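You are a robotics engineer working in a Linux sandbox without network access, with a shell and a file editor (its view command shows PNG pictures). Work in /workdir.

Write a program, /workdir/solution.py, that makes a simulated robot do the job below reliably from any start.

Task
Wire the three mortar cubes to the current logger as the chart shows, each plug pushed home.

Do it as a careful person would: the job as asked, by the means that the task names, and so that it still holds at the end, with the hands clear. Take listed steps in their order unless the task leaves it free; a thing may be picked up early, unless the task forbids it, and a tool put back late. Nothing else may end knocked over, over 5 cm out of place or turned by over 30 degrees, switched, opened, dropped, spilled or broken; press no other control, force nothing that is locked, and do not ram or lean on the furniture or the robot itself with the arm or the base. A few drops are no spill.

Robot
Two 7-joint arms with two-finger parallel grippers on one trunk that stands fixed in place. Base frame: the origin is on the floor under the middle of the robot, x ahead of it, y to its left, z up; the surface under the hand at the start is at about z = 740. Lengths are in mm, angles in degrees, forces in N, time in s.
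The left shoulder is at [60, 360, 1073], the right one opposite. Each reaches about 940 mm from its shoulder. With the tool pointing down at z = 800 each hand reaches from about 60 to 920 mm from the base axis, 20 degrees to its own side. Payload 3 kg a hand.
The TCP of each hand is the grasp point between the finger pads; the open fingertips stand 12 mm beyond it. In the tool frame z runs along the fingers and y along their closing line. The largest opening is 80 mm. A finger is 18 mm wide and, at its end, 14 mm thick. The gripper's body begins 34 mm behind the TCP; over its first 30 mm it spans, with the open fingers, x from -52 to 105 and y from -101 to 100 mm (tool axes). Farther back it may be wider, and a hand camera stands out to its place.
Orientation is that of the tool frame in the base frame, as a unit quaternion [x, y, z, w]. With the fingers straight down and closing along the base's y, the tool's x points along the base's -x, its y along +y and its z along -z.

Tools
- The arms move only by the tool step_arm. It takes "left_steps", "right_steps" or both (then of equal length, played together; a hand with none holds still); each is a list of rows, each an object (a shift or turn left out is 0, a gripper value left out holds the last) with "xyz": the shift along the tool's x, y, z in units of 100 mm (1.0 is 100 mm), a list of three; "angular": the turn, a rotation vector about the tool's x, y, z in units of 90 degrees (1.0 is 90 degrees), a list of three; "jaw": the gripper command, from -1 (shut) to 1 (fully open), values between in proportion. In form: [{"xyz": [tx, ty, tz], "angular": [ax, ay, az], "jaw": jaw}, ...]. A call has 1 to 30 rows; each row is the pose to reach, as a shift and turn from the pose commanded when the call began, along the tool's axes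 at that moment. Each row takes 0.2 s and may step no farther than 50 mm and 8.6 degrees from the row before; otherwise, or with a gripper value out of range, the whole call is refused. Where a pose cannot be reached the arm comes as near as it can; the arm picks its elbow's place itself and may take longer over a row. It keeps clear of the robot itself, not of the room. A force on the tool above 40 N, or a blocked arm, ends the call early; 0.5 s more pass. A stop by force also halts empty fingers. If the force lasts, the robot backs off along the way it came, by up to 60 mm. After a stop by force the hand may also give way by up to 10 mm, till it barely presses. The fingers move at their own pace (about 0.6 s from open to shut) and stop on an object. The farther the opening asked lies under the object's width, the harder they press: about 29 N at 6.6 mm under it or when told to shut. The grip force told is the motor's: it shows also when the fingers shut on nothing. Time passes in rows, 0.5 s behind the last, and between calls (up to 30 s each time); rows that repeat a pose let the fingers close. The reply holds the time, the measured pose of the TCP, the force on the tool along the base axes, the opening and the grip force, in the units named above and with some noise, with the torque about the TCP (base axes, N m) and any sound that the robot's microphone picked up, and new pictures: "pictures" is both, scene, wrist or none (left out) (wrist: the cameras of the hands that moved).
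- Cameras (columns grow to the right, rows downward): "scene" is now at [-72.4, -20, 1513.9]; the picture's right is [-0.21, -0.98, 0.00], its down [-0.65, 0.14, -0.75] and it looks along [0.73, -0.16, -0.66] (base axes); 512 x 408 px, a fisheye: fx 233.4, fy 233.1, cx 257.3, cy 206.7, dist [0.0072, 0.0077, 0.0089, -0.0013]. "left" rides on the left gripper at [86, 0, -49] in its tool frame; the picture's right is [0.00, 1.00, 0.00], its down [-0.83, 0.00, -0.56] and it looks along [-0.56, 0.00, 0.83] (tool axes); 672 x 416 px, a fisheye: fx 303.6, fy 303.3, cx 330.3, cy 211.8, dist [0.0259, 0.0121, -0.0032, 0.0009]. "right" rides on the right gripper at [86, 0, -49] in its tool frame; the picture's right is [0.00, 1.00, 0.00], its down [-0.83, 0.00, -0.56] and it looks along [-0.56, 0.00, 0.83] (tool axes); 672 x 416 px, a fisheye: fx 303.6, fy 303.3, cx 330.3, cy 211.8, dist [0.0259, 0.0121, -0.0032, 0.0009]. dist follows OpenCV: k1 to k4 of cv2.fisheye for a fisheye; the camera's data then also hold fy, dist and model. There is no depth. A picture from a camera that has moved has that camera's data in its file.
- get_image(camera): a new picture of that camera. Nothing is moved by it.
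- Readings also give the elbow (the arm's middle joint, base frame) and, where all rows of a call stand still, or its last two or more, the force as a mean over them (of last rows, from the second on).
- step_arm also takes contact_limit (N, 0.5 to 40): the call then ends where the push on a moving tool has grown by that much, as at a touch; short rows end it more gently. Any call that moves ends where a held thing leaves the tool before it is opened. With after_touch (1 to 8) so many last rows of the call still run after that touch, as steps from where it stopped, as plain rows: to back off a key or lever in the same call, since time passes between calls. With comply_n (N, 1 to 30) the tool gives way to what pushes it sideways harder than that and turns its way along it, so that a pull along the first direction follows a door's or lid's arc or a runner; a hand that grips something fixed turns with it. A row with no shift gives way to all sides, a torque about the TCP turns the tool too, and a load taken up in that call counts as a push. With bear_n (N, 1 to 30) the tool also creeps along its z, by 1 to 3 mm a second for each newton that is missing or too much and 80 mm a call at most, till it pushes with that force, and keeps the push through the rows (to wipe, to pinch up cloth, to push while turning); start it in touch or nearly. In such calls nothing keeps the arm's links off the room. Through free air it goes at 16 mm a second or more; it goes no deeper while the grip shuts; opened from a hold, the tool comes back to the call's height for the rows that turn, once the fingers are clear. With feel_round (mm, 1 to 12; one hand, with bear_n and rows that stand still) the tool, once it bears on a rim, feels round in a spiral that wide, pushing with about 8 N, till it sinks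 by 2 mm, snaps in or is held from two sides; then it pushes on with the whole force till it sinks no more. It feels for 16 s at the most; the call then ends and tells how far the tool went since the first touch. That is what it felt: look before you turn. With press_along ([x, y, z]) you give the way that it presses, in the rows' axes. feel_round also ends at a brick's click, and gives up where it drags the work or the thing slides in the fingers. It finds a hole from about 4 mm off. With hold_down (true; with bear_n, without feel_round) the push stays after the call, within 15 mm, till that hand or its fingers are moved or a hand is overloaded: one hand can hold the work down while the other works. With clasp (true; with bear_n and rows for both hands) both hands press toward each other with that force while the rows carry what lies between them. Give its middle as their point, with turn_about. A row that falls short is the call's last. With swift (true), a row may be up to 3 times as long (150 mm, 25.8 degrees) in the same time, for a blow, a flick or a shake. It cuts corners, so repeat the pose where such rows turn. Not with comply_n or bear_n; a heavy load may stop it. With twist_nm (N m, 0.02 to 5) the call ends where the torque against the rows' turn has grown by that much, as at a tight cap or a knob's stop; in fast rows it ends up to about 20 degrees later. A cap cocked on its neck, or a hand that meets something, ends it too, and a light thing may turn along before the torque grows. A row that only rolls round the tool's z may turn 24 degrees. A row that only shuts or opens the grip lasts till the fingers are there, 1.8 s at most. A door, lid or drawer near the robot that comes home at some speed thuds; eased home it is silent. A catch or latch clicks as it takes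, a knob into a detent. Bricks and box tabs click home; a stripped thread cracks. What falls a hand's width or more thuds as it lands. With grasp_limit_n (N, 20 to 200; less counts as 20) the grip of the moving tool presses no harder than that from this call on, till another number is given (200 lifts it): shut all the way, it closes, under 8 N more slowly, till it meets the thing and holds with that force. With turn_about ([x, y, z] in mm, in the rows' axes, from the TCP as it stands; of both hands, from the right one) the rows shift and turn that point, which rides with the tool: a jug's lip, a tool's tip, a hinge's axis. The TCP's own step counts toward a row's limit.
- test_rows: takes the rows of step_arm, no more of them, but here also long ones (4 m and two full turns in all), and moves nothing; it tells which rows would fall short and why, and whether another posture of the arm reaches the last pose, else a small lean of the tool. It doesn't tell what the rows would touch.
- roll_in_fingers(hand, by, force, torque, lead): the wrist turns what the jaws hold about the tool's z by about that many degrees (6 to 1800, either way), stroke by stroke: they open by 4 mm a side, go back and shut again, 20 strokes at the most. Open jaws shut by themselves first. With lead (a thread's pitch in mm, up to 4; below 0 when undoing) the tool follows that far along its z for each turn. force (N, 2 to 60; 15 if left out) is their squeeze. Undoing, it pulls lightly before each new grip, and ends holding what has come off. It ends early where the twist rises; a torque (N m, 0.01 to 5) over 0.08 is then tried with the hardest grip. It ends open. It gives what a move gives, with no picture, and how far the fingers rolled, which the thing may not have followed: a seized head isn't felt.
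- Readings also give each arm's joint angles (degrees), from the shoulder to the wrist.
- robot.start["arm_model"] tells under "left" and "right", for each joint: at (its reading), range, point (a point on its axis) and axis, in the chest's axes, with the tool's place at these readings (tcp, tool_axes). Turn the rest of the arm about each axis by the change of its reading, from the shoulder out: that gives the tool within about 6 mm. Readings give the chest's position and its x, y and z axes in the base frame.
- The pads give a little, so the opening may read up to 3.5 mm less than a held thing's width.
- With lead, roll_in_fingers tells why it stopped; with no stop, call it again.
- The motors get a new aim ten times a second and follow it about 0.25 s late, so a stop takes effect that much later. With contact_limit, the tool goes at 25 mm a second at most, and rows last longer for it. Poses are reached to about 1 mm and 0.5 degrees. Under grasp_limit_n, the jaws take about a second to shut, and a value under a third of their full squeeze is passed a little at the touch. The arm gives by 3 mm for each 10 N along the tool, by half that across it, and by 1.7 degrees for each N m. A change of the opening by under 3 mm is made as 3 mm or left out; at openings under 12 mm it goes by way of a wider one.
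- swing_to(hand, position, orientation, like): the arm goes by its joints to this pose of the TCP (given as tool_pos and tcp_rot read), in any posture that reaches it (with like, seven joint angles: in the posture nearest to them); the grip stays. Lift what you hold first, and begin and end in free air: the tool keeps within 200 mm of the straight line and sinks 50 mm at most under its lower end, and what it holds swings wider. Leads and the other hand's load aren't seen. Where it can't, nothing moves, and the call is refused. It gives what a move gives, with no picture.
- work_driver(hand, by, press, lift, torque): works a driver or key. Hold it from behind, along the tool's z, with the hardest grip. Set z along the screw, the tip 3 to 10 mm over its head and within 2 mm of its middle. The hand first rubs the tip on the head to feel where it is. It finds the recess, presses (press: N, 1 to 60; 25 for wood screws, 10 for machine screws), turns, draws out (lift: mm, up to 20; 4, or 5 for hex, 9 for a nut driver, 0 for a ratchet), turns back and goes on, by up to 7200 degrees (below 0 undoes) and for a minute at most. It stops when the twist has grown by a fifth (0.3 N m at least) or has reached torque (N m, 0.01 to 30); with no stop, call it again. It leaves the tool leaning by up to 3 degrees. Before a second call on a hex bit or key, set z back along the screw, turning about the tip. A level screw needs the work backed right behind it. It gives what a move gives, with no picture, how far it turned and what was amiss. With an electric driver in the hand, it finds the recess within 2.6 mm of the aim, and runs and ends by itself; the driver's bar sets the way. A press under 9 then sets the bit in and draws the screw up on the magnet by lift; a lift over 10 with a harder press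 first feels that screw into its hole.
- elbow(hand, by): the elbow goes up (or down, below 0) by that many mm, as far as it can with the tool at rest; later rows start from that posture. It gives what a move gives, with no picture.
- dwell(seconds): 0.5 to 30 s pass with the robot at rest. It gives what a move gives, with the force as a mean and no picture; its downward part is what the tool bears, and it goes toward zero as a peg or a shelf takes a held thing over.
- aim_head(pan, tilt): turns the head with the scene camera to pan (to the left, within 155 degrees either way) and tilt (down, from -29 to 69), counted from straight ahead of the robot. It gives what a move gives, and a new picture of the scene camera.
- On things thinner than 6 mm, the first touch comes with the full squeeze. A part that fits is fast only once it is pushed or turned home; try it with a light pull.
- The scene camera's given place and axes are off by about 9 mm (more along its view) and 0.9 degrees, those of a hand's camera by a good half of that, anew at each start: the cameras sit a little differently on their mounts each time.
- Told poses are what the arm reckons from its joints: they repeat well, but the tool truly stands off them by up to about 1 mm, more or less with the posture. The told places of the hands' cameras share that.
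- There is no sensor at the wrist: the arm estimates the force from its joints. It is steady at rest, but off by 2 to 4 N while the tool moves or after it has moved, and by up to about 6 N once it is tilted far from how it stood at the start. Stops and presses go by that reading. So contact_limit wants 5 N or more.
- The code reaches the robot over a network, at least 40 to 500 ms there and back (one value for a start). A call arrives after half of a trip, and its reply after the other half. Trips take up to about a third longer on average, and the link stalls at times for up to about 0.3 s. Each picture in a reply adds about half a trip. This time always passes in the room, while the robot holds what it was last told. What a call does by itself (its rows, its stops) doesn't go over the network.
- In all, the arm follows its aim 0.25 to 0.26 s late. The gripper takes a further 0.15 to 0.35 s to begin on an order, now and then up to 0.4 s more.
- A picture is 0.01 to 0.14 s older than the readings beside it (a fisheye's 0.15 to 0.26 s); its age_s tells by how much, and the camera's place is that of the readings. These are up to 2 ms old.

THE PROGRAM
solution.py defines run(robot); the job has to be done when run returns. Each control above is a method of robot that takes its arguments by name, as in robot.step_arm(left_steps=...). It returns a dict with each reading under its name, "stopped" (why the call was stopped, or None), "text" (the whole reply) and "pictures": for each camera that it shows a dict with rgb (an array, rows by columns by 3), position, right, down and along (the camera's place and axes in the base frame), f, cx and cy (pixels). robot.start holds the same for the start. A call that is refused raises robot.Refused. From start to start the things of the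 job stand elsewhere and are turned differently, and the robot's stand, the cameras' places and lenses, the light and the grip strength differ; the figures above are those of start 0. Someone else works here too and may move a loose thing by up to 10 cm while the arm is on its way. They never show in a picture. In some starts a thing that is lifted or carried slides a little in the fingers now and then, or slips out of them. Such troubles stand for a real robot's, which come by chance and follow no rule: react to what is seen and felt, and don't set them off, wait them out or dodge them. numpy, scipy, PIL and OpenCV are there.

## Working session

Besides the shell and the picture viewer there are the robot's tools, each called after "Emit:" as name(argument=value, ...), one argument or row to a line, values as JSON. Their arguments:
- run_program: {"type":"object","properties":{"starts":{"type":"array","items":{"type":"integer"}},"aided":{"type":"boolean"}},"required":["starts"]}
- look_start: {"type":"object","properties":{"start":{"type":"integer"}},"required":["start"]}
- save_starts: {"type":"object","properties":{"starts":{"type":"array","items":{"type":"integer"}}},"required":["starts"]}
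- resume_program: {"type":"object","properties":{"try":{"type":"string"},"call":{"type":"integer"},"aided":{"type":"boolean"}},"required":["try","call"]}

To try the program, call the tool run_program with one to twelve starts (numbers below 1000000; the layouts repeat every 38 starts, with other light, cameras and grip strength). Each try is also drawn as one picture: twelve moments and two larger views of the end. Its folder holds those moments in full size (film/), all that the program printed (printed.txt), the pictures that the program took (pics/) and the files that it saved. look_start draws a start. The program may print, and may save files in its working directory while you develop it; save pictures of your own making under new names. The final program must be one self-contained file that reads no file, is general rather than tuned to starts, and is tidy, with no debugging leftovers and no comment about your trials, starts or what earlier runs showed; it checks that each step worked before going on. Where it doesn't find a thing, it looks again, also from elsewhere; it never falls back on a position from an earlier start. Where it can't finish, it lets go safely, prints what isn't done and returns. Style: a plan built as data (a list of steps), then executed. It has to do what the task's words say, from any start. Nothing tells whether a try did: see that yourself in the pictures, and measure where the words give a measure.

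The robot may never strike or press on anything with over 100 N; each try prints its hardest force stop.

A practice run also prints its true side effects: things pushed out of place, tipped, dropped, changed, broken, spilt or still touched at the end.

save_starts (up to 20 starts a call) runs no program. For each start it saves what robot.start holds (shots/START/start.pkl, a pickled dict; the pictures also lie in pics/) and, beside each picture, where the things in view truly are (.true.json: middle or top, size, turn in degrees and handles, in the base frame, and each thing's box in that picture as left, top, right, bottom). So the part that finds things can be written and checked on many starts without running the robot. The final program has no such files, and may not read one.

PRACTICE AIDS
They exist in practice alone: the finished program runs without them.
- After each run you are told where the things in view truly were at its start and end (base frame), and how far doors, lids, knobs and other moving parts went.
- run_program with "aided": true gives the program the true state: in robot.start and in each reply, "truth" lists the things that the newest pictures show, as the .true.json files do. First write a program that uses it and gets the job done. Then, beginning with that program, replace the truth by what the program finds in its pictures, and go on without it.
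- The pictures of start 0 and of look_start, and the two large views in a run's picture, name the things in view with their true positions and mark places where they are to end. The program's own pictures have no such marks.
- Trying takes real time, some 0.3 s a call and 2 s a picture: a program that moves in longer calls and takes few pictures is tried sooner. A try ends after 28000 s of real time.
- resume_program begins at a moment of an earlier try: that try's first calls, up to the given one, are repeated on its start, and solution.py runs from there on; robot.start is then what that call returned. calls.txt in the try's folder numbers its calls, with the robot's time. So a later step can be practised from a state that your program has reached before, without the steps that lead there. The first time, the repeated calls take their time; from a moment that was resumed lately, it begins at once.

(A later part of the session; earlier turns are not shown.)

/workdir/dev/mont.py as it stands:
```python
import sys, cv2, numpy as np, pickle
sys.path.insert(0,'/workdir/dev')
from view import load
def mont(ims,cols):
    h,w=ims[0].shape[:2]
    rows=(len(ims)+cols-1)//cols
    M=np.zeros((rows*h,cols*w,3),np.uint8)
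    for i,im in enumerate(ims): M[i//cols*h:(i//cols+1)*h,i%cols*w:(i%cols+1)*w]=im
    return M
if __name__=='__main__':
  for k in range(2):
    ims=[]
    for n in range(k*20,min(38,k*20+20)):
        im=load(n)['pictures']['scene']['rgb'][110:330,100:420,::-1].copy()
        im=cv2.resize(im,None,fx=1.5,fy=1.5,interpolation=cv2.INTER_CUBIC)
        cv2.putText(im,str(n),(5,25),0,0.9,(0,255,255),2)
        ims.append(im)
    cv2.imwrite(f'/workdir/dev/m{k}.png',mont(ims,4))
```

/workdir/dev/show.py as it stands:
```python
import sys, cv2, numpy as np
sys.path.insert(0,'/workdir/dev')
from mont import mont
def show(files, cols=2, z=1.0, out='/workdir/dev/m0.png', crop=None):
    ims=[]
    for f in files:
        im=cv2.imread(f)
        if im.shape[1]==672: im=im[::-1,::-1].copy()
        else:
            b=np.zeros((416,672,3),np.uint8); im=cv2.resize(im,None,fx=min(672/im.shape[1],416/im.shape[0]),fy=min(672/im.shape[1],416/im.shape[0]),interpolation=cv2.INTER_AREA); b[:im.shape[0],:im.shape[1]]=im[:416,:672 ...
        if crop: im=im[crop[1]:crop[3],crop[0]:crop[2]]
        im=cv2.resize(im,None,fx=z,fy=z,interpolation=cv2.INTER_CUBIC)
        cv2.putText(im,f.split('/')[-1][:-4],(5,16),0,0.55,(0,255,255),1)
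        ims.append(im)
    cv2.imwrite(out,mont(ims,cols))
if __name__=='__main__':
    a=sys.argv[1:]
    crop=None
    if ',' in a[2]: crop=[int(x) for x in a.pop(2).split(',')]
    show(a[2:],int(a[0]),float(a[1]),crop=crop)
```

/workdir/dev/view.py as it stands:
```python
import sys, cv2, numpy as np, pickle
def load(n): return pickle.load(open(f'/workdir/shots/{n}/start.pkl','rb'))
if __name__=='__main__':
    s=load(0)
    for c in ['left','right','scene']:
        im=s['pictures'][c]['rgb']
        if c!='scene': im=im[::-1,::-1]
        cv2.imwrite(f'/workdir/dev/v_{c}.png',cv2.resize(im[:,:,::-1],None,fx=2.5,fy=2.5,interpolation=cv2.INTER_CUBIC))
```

View /workdir/dev/m0.png

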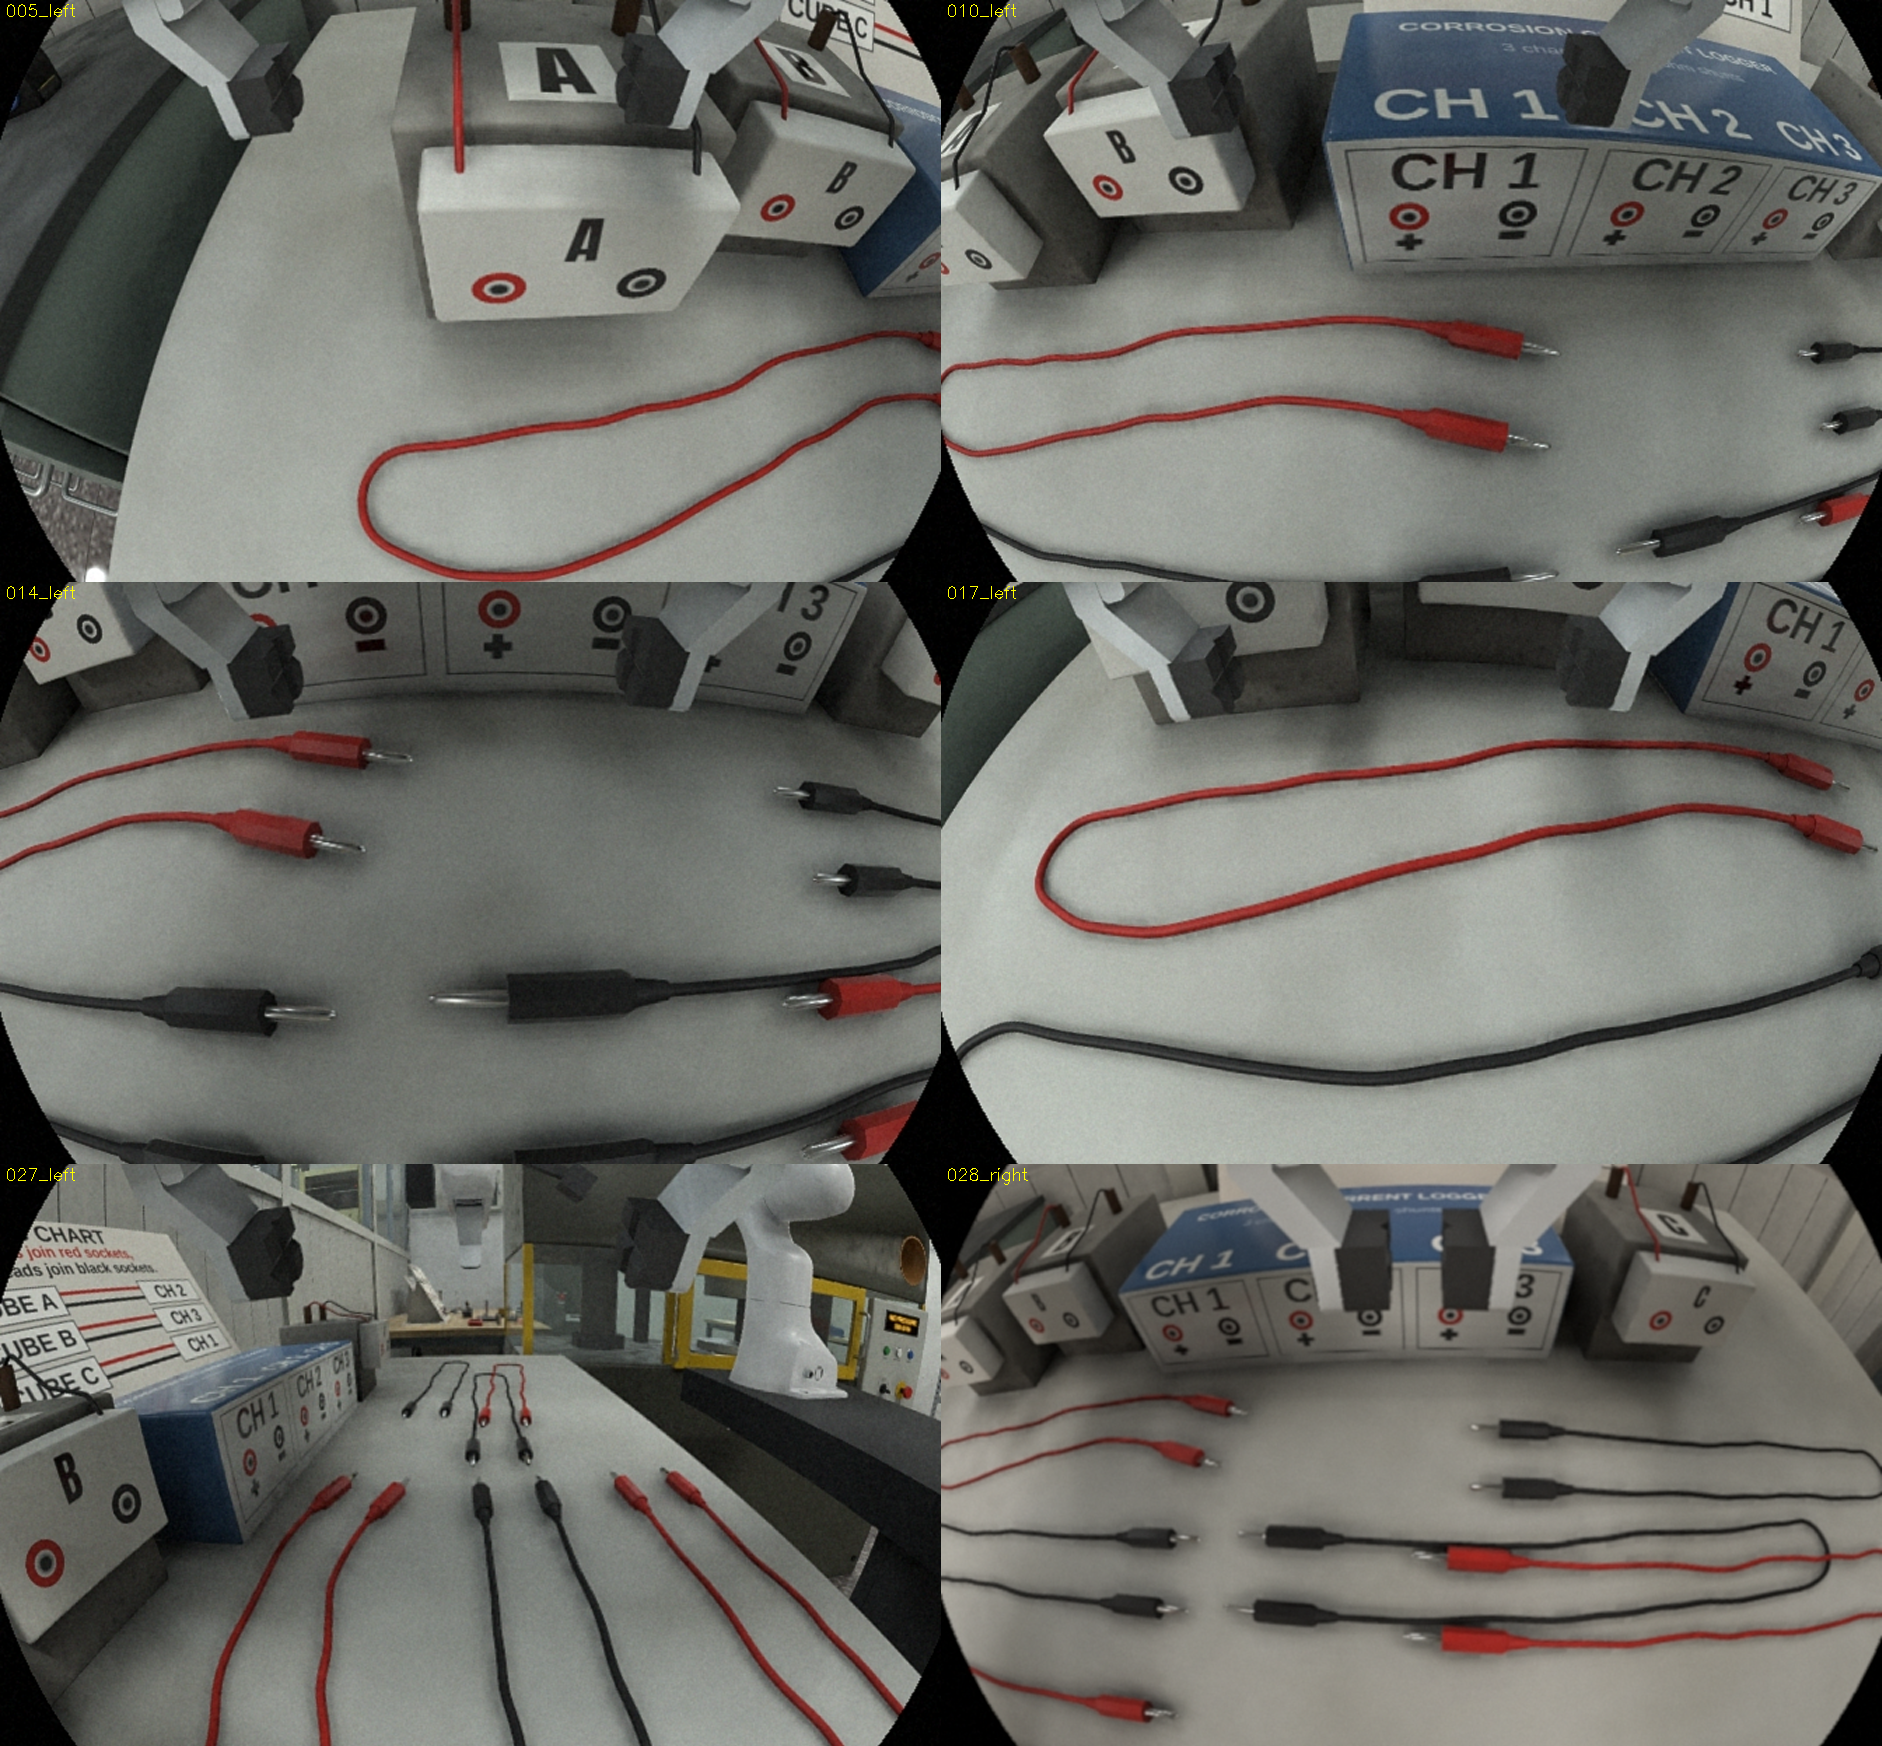

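View /workdir/runs/003_start0/film/11_27s.png

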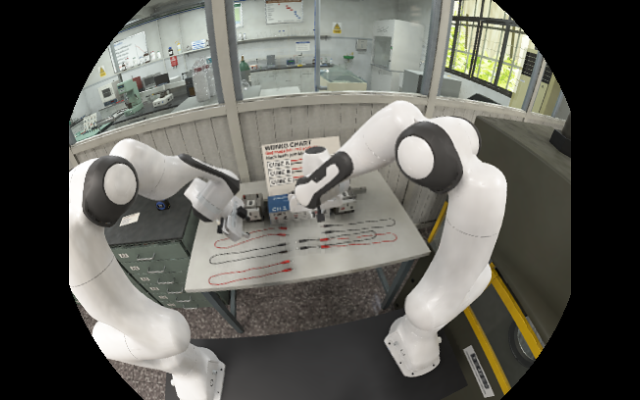

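```bash
cd /workdir && cat > dev/cam.py <<'E'
import numpy as np, json, cv2
class Cam:
    def __init__(s,d):
        s.p=np.array(d['position'],float); s.R=np.array([d['right'],d['down'],d['along']],float).T
        u,_,v=np.linalg.svd(s.R); s.R=u@v
        s.f=np.array([d['f'],d['fy']]); s.c=np.array([d['cx'],d['cy']]); s.k=np.array(d['dist']); s.rgb=d.get('rgb')
    def proj(s,P):
        q=(np.asarray(P,float)-s.p)@s.R
        r=np.hypot(q[...,0],q[...,1]); t=np.arctan2(r,q[...,2]); t2=t*t
        td=t*(1+t2*(s.k[0]+t2*(s.k[1]+t2*(s.k[2]+t2*s.k[3]))))
        return q[...,:2]*(td/np.maximum(r,1e-9))[...,None]*s.f+s.c
    def ray(s,uv):
        m=(np.asarray(uv,float)-s.c)/s.f; td=np.linalg.norm(m,axis=-1); t=td.copy()
        for _ in range(8):
            t2=t*t; t=td/(1+t2*(s.k[0]+t2*(s.k[1]+t2*(s.k[2]+t2*s.k[3]))))
        q=np.concatenate([m*(np.sin(t)/np.maximum(td,1e-9))[...,None],np.cos(t)[...,None]],-1)
        return q@s.R.T
    def hit(s,uv,z):
        d=s.ray(uv); return s.p+d*((z-s.p[2])/d[...,2])[...,None]
def lc(f):
    d=json.load(open(f+'.json')); d['rgb']=cv2.imread(f+'.png')[:,:,::-1]; return Cam(d)
def tri(obs):
    A=np.zeros((3,3));b=np.zeros(3)
    for c,uv in obs:
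        d=c.ray(np.array(uv,float)); M=np.eye(3)-np.outer(d,d); A+=M; b+=M@c.p
    P=np.linalg.solve(A,b)
    return P.round(1),[round(float(np.linalg.norm(c.proj(P)-uv)),1) for c,uv in obs]
E
cat > dev/t3.py <<'E'
from cam import *
P='/workdir/runs/003_start0/pics/'
names=['005_left','010_left','014_left','017_left','027_left','028_right']
C=[lc(P+n) for n in names]
def o(X,Y):
    i=int(Y//582)*2+int(X//941); x=X%941; y=Y%582
    return C[i],(671-((x+.5)/1.4-.5),415-((y+.5)/1.4-.5))
for name,pts in {
 'ch1r':[(1409,217),(1757,657),(250,1462)],
 'ch1b':[(1517,214),(366,616),(1813,674),(279,1437)],
 'ch2r':[(1627,214),(499,609),(1864,690),(304,1416)],
 'ch3b':[(1823,222),(797,646)],
 'Br':[(777,208),(1107,187),(39,649),(45,1563)],
 'Bb':[(849,218),(1186,180),(89,629),(126,1503)],
 'Ab':[(641,283),(979,260),(1250,600)],
 'logger TL':[(1324,138),(213,1413)],
 'logger BL':[(1352,269),(243,1543),(1688,714)],
 'Bbox TR':[(914,168),(137,1430)],
 'Bbox BR':[(851,246),(1224,212),(166,1524)],
 'Bbox TL':[(785,141),(1044,133)],
 'Bbox BL':[(737,235),(1097,217)],
 'redtip':[(1558,353),(412,758),(1849,785)],
 'redtip2':[(1548,446),(364,849)],
 }.items():
    print(name,*tri([o(*p) for p in pts]))
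for name,p in {'tip':(429,998),'front':(508,997),'rear':(623,992),'cone':(668,988),'w1':(560,973),'w2':(560,1020),'c1':(700,980),'c2':(700,994)}.items():
    c,uv=o(*p); print(name,c.hit(np.array(uv),745.5).round(1))
E
cd dev; python3 t3.py; cd ..; P=runs/003_start0/pics; python3 dev/show.py 1 3 60,0,612,130 $P/014_left.png  $P/027_left.png $P/028_right.png
```

```text
ch1r [692.1  43.9 785.3] [3.2, 3.9, 0.9]
ch1b [6.932e+02 7.000e-01 7.854e+02] [3.4, 1.9, 3.6, 0.8]
ch2r [695.3 -50.1 785.6] [3.2, 1.7, 3.3, 1.0]
ch3b [ 697.5 -187.8  787.4] [0.9, 1.1]
Br [698.4 180.  805.6] [5.0, 2.0, 2.8, 2.0]
Bb [697.2 136.2 805.6] [4.3, 2.8, 3.4, 0.9]
Ab [662.3 251.3 805.3] [5.3, 4.2, 2.4]
logger TL [691.3  71.1 823. ] [1.8, 1.2]
logger BL [691.5  70.6 748.5] [0.2, 1.3, 1.4]
Bbox TR [710. 104. 830.] [7.0, 7.9]
Bbox BR [694.7 121.3 788.9] [4.7, 2.9, 2.7]
Bbox TL [699.5 196.7 839.3] [1.6, 1.3]
Bbox BL [696.6 194.1 790.7] [3.9, 3.3]
redtip [647.1 -18.4 752. ] [3.0, 3.9, 4.9]
redtip2 [605.8  -8.7 752.4] [1.3, 1.7]
tip [564.1 -28.7 745.5]
front [564.4 -48.4 745.5]
rear [564.5 -78.4 745.5]
cone [564.7 -91.4 745.5]
w1 [570.5 -62.1 745.5]
w2 [558.1 -61.1 745.5]
c1 [ 566.1 -101.7  745.5]
c2 [ 562.1 -100.8  745.5]
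```

View /workdir/dev/m0.png

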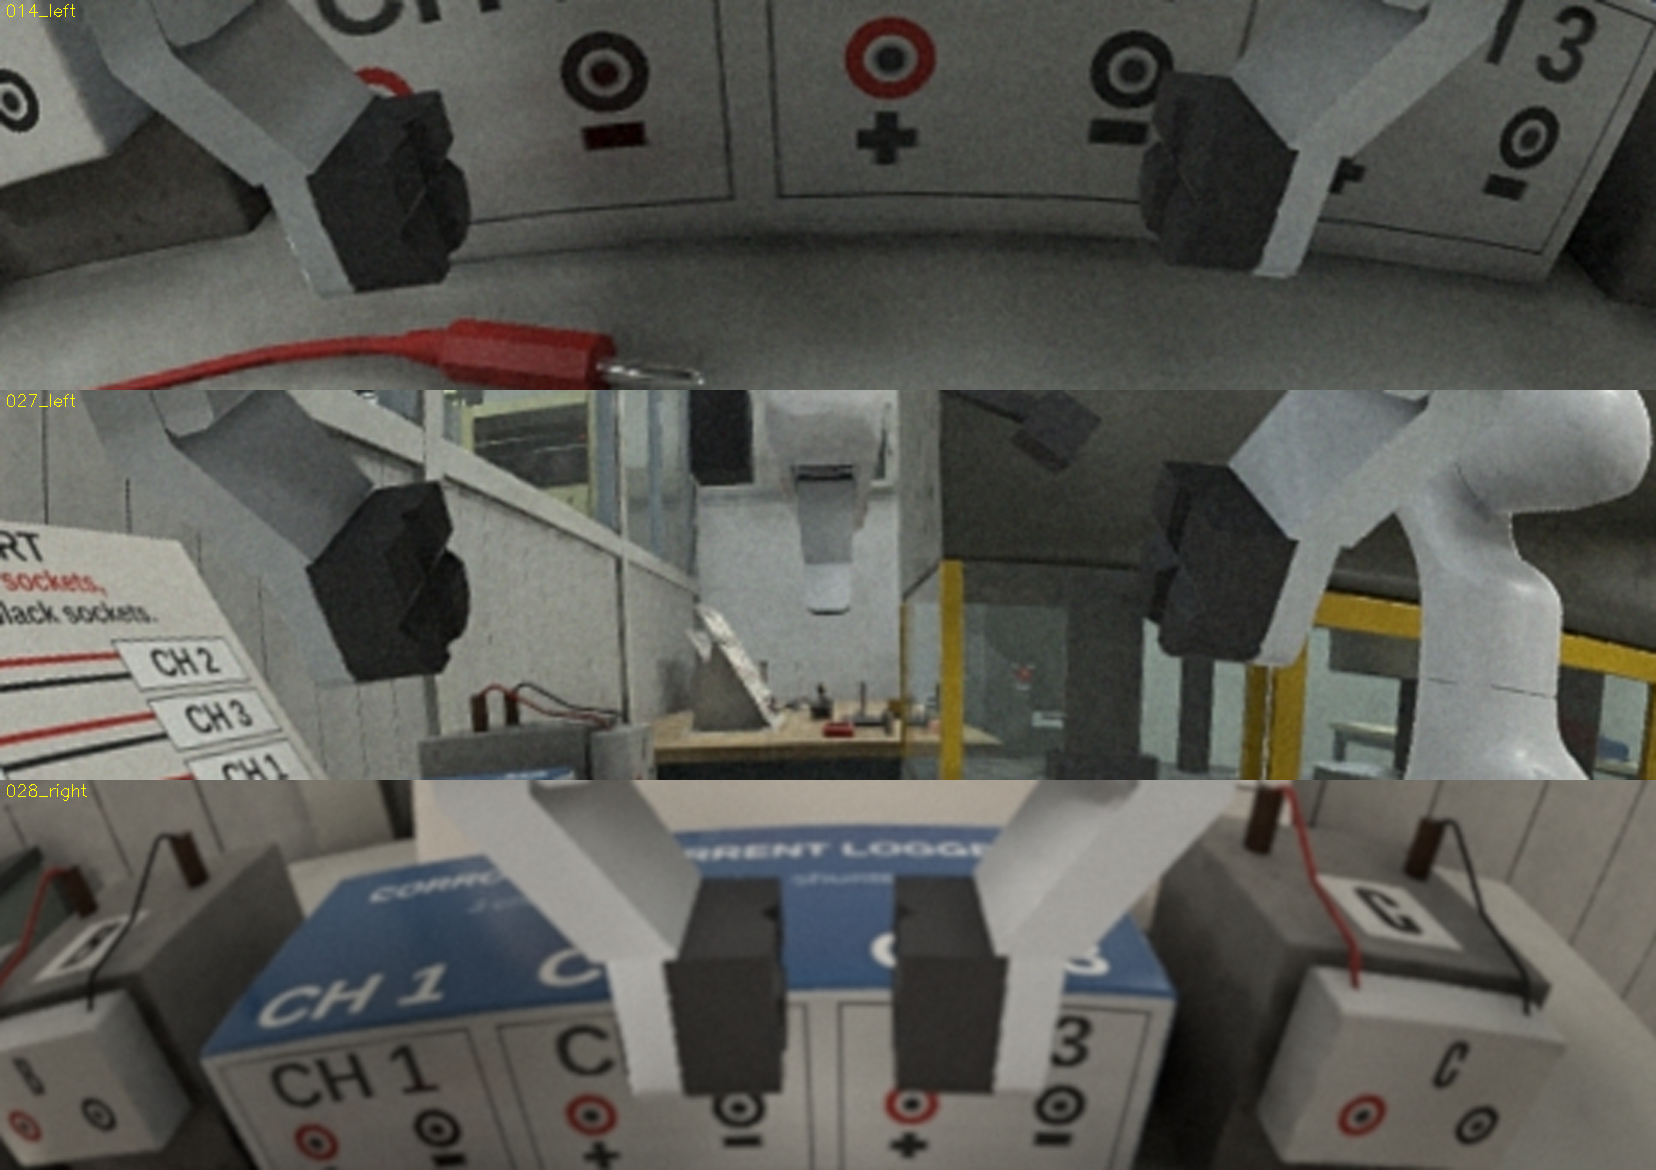

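```bash
cd /workdir/dev && cat > t4.py <<'E'
from cam import *
from view import load
from mont import mont
ims=[]
for n in range(38):
    s=load(n)
    X,Y=np.meshgrid(np.arange(1000,500,-1.),np.arange(400,-400,-1.),indexing='ij')
    P=np.stack([X,Y,np.full_like(X,820)],-1)
    ms=[]
    for c in ['left','right','scene']:
        C=Cam(s['pictures'][c]); uv=C.proj(P).astype(np.float32)
        im=cv2.remap(C.rgb,uv[...,0],uv[...,1],cv2.INTER_LINEAR).astype(float)
        ms.append((im[...,2]>1.6*im[...,0])&(im[...,2]>40))
    m=(np.sum(ms,0)>=2).astype(np.uint8)
    m=cv2.morphologyEx(m,cv2.MORPH_CLOSE,np.ones((15,15)))
    pts=P[m>0][:,:2].astype(np.float32)
    (cx,cy),(w,h),a=cv2.minAreaRect(pts)
    if w>h: w,h,a=h,w,a-90
    nx=np.array([np.cos(np.radians(a)),np.sin(np.radians(a))]); f=np.array([cx,cy])-nx*w/2
    T=json.load(open(f'/workdir/shots/{n}/pics/000_right.true.json'))['things']+json.load(open(f'/workdir/shots/{n}/pics/000_left.true.json'))['things']
    ds=sorted({round(float((f-t['centre'][:2])@nx)) for t in T if 'plug' in t['name']})
    print(n,f.round(),round(w),round(h),round(a,1),ds)
E
python3 t4.py
```

```text
0 [690. -81.] 113 290 2.5 [38, 76, 129, 131, 144, 169, 171, 184, 225, 265]
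1 [697. -75.] 110 290 1.3 [31, 74, 140, 143, 146, 172, 180, 183, 243, 282]
2 [742. -88.] 108 281 -1.4 [58, 97, 143, 183, 186, 228, 230, 236, 260, 270]
3 [709.  19.] 115 290 -1.3 [44, 83, 153, 155, 195, 197, 236, 256, 270, 289]
4 [761.  12.] 112 291 0.6 [32, 70, 132, 151, 168, 188, 241, 267, 277, 298]
5 [691. -11.] 111 283 -2.7 [66, 101, 140, 153, 174, 192, 247, 252, 287, 292]
6 [656. -57.] 115 287 -0.5 [68, 101, 143, 148, 180, 188, 221, 236, 259, 265]
7 [789. -77.] 113 289 1.4 [31, 68, 143, 156, 181, 195, 222, 249, 262, 271]
8 [750.  28.] 109 284 0.0 [41, 80, 130, 133, 152, 169, 246, 248, 283, 287]
9 [714. -31.] 118 290 0.0 [39, 78, 155, 183, 186, 219, 255, 287, 293, 305]
10 [636. -75.] 117 290 -1.4 [88, 117, 128, 155, 183, 206, 207, 222, 244, 246]
11 [713.  14.] 116 287 -0.2 [99, 132, 174, 188, 214, 226, 252, 257, 291, 297]
12 [715.  19.] 114 280 -0.8 [49, 67, 103, 130, 148, 169, 190, 208, 223, 248]
13 [732.  18.] 119 288 4.2 [34, 73, 139, 142, 176, 179, 198, 219, 242, 259]
14 [797.  27.] 115 289 -7.1 [82, 122, 128, 148, 167, 186, 218, 246, 251, 271]
15 [723.  22.] 116 300 5.0 [40, 60, 79, 99, 133, 173, 176, 205, 216, 242]
16 [661.  22.] 116 288 0.0 [34, 72, 161, 180, 200, 214, 228, 237, 268, 276]
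17 [717. -89.] 117 283 8.8 [34, 45, 75, 84, 135, 164, 169, 195, 201, 234]
18 [807. -40.] 104 284 -2.5 [61, 101, 166, 184, 205, 222, 237, 259, 275, 295]
19 [681. -21.] 127 300 -0.2 [56, 91, 115, 145, 156, 184, 199, 205, 234, 237]
20 [694. -35.] 105 283 -4.7 [63, 102, 114, 149, 152, 188, 193, 233, 235, 273]
21 [661. -23.] 109 279 -0.9 [69, 105, 154, 163, 193, 202, 232, 250, 272, 274]
22 [759.  24.] 104 288 -0.2 [46, 84, 163, 169, 201, 208, 221, 239, 261, 278]
23 [798.  10.] 81 278 1.6 [45, 72, 85, 109, 171, 200, 211, 240, 243, 278]
24 [709.  26.] 115 289 0.0 [89, 129, 140, 164, 180, 195, 201, 234, 252, 292]
25 [813.  12.] 118 292 -4.4 [72, 111, 167, 172, 207, 212, 250, 262, 290, 301]
26 [686. -38.] 114 291 -6.1 [66, 108, 118, 135, 157, 176, 208, 247, 248, 269]
27 [761.  21.] 119 300 -0.8 [118, 158, 169, 206, 207, 223, 242, 263, 266, 306]
28 [727.  24.] 120 293 -5.5 [51, 91, 128, 152, 169, 190, 192, 224, 230, 264]
29 [793.  16.] 108 286 -1.9 [82, 122, 149, 160, 191, 193, 231, 246, 270, 282]
30 [671. -77.] 117 289 9.2 [40, 83, 132, 133, 161, 169, 170, 202, 203, 242]
31 [600. -25.] 121 288 2.2 [87, 126, 127, 150, 185, 222, 229, 260, 262]
32 [662.  14.] 117 291 0.0 [82, 122, 185, 200, 206, 222, 233, 238, 245, 273]
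33 [711.  17.] 115 282 0.4 [79, 118, 163, 170, 204, 209, 239, 250, 279, 294]
34 [709. -79.] 115 286 0.0 [31, 69, 139, 158, 181, 196, 259, 262, 284, 299]
35 [716.  23.] 121 299 4.4 [46, 76, 85, 115, 158, 168, 197, 198, 209, 237]
36 [752. -32.] 107 283 -0.3 [47, 80, 148, 178, 188, 212, 233, 262, 273, 304]
37 [807. -35.] 108 286 0.6 [101, 139, 169, 177, 206, 213, 259, 261, 284, 300]
```

```bash
cd /workdir && mkdir -p src && cat > src/a_head.py <<'E'
import itertools
import math

import cv2
import numpy as np
from scipy import ndimage, optimize
from scipy.spatial.transform import Rotation

HANDS = ("left", "right")
SIDE = {"left": 1.0, "right": -1.0}
TABLE_Z = 740.0
UP = np.array([0.0, 0.0, 1.0])


# ---------------------------------------------------------------- geometry

def unit(v):
    v = np.asarray(v, float)
    return v / np.maximum(np.linalg.norm(v, axis=-1, keepdims=True), 1e-9)


def heading(yaw):
    """The level direction that is turned by yaw degrees from the base's x."""
    return np.array([math.cos(math.radians(yaw)), math.sin(math.radians(yaw)), 0.0])


def yaw_of(v):
    return math.degrees(math.atan2(v[1], v[0]))


def wrap(angle):
    return (angle + 180.0) % 360.0 - 180.0


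def tool_axes(yaw=0.0, tilt=0.0, roll=0.0):
    """Fingers down, facing along yaw with the camera behind; tilt puts the fingertips ahead."""
    return Rotation.from_euler("ZYX", [yaw, -tilt, roll], degrees=True).as_matrix() @ np.diag([-1.0, 1.0, -1.0])


def angles_of(axes):
    yaw, pitch, roll = Rotation.from_matrix(axes @ np.diag([-1.0, 1.0, -1.0])).as_euler("ZYX", degrees=True)
    return np.array([yaw, -pitch, roll])


class View:
    """A fisheye picture with its camera; mount is the correction of the camera's seat (mm, radians)."""

    def __init__(self, data, hand=None, mount=None):
        self.hand = hand
        self.rgb = np.ascontiguousarray(data["rgb"])
        u, _, v = np.linalg.svd(np.array([data["right"], data["down"], data["along"]], float).T)
        self.told = (np.array(data["position"], float), u @ v)
        self.f = np.array([data["f"], data["fy"]], float)
        self.c = np.array([data["cx"], data["cy"]], float)
        self.k = np.array(data["dist"], float)
        self.seat(np.zeros(6) if mount is None else mount)

    def seat(self, mount):
        position, axes = self.told
        self.position = position + axes @ mount[:3]
        self.axes = axes @ Rotation.from_rotvec(mount[3:]).as_matrix()

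    def _stretch(self, angle):
        a = angle * angle
        return 1 + a * (self.k[0] + a * (self.k[1] + a * (self.k[2] + a * self.k[3])))

    def project(self, points):
        q = (np.asarray(points, float) - self.position) @ self.axes
        radius = np.maximum(np.hypot(q[..., 0], q[..., 1]), 1e-9)
        angle = np.arctan2(radius, q[..., 2])
        return q[..., :2] * (angle * self._stretch(angle) / radius)[..., None] * self.f + self.c

    def ray(self, pixels):
        m = (np.asarray(pixels, float) - self.c) / self.f
        bent = np.maximum(np.linalg.norm(m, axis=-1), 1e-9)
        angle = bent
        for _ in range(8):
            angle = bent / self._stretch(angle)
        return np.concatenate([m * (np.sin(angle) / bent)[..., None], np.cos(angle)[..., None]], -1) @ self.axes.T

    def meet(self, pixels, point, normal):
        """Where the pixels' rays meet a plane."""
        rays = self.ray(pixels)
        return self.position + rays * (((point - self.position) @ normal) / (rays @ normal))[..., None]

    def inside(self, pixels, margin=2.0):
        height, width = self.rgb.shape[:2]
        x, y = pixels[..., 0], pixels[..., 1]
        in_circle = np.hypot(x - self.c[0], y - self.c[1]) < 0.5 * width - 12.0
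        return in_circle & (x > margin) & (y > margin) & (x < width - 1 - margin) & (y < height - 1 - margin)

    def sample(self, points):
        """The colours seen at a 2-D array of points, and which of the points are in the picture."""
        pixels = self.project(points).astype(np.float32)
        colours = cv2.remap(self.rgb.astype(np.float32), pixels[..., 0], pixels[..., 1], cv2.INTER_LINEAR,
                            borderMode=cv2.BORDER_REPLICATE)
        return colours, self.inside(pixels)


def grid(origin, row_step, column_step, rows, columns):
    return (np.asarray(origin, float) + np.arange(rows)[:, None, None] * np.asarray(row_step, float)
            + np.arange(columns)[None, :, None] * np.asarray(column_step, float))

E
cat > src/b_rig.py <<'E'

# ---------------------------------------------------------------- motion

class Rig:
    """The robot with its latest readings; poses are given in the base frame."""

    def __init__(self, robot):
        self.robot = robot
        self.state = robot.start
        self.mount = {hand: np.zeros(6) for hand in HANDS}

    def call(self, name, **arguments):
        reply = getattr(self.robot, name)(**arguments)
        if "left_tool_pos" in reply:
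            self.state = reply
        return reply

    def position(self, hand):
        return np.array(self.state[hand + "_tool_pos"], float)

    def axes(self, hand):
        return Rotation.from_quat(self.state[hand + "_tcp_rot"]).as_matrix()

    def width(self, hand):
        return float(self.state[hand + "_gripper_width"])

    def force(self, hand):
        return np.array(self.state[hand + "_contact_force"], float)

    def _poses(self, hand, path, step):
        """Poses a row apart along a path of (position, (yaw, tilt, roll)); None keeps what was."""
        position, angles = self.position(hand), angles_of(self.axes(hand))
        poses = []
        for goal, turn in path:
            goal = position if goal is None else np.asarray(goal, float)
            turn = angles if turn is None else np.asarray(turn, float)
            count = max(1, math.ceil(np.linalg.norm(goal - position) / step),
                        math.ceil(np.linalg.norm(turn - angles) / 7.5))
            for share in np.arange(1, count + 1) / count:
                poses.append((position + share * (goal - position), tool_axes(*(angles + share * (turn - angles)))))
            position, angles = goal, turn
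        return poses

    def _rows(self, hand, poses, opening):
        position, axes = self.position(hand), self.axes(hand)
        rows = []
        for goal, turned in poses:
            row = {"xyz": ((goal - position) @ axes / 100.0).tolist(),
                   "angular": (Rotation.from_matrix(axes.T @ turned).as_rotvec(degrees=True) / 90.0).tolist()}
            if opening is not None:
                row["jaw"] = opening / 40.0 - 1.0
            rows.append(row)
        return rows

    def go(self, paths, step=42.0, opening=None, rest=0, look=False, **options):
        """Moves one or both hands along their paths; gives the last reply."""
        poses = {hand: self._poses(hand, path, step) for hand, path in paths.items()}
        count = max(map(len, poses.values())) + rest + (1 if look else 0)
        poses = {hand: some + some[-1:] * (count - len(some)) for hand, some in poses.items()}
        for first in range(0, count, 20):
            rows = {hand + "_steps": self._rows(hand, some[first:first + 20], opening) for hand, some in poses.items()}
            pictures = "wrist" if look and first + 20 >= count else "none"
            reply = self.call("step_arm", pictures=pictures, **rows, **options)
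            if reply["stopped"]:
                break
        return reply

    def move(self, hand, position=None, angles=None, **options):
        return self.go({hand: [(position, angles)]}, **options)

    def view(self, hand, reply=None):
        if reply is None or hand not in reply["pictures"]:
            reply = self.call("get_image", camera=hand)
        return View(reply["pictures"][hand], hand, self.mount[hand])

    def look(self, poses, **options):
        """Brings hands to their poses and gives their cameras' views."""
        reply = self.go({hand: [pose] for hand, pose in poses.items()}, look=True, **options)
        return [self.view(hand, reply) for hand in poses]

E
cat > dev/dbg.py <<'E'

import pickle, time
_call = Rig.call
LOG = []
def _logged(self, name, **kw):
    r = _call(self, name, **kw)
    LOG.append((name, kw, r))
    return r
Rig.call = _logged
def save_log():
    pickle.dump(LOG, open('log.pkl', 'wb'))
np.set_printoptions(precision=1, suppress=True, linewidth=170)
E
cat > dev/e2.py <<'E'

def find_logger(views):
    points = grid((1000, 450, 820), (-2, 0, 0), (0, -2, 0), 260, 450)
    blue = np.zeros(points.shape[:2], np.uint8)
    for view in views:
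        rgb, seen = view.sample(points)
        blue |= seen & (rgb[..., 2] > 1.5 * rgb[..., 0]) & (rgb[..., 2] > rgb[..., 0] + 22)
    blue = cv2.morphologyEx(blue, cv2.MORPH_CLOSE, np.ones((9, 9)))
    blue = cv2.morphologyEx(blue, cv2.MORPH_OPEN, np.ones((9, 9)))
    count, labels, stats, _ = cv2.connectedComponentsWithStats(blue)
    top = points[labels == 1 + np.argmax(stats[1:, cv2.CC_STAT_AREA])]
    centre, (depth, width), yaw = cv2.minAreaRect(top[:, :2].astype(np.float32))
    if depth > width:
        depth, width, yaw = width, depth, yaw - 90
    print(centre, depth, width, yaw)
    return np.array([*centre, TABLE_Z]) - heading(yaw) * depth / 2, yaw

def run(robot):
    rig = Rig(robot); t0 = time.time()
    views = rig.look({h: ((520, 170 * SIDE[h], 1000), (0, 0, 0)) for h in HANDS})
    front, yaw = find_logger(views)
    def at(back, left, up): return front + [-back, left, up]
    V = [((110, 40, 150, 0, 0, 0), (110, -260, 150, 0, 0, 0)),
         ((110, 280, 150, 0, 0, 0), (110, -40, 150, 0, 0, 0)),
         ((130, 300, 130, -40, 15, 0), (130, -150, 130, 40, 15, 0)),
         ((120, 170, 150, 40, 0, 0), (120, -150, 150, -40, 0, 0)),
         ((150, 200, 150, 0, 25, -25), (150, -150, 150, 0, 25, 25)),
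         ((150, 200, 170, 0, -5, 20), (150, -220, 170, 0, -5, -20)),
         ((130, 170, 260, 0, 35, 0), (130, -170, 260, 0, 35, 0)),
         ((130, 170, 260, 0, -25, 0), (130, -170, 260, 0, -25, 0)),
         ((130, 380, 260, 0, -25, 0), (130, -380, 260, 0, -25, 0)),
         ]
    for l, r in V:
        rig.look({'left': (at(*l[:3]), l[3:]), 'right': (at(*r[:3]), r[3:])})
        print(rig.state['stopped'], [(rig.position(h) - at(*v[:3]), angles_of(rig.axes(h)) - v[3:]) for h, v in zip(HANDS, (l, r))])
    print(time.time() - t0)
    save_log()
E
cat src/a_head.py src/b_rig.py dev/dbg.py dev/e2.py > solution.py
```

```text
(no output)
```

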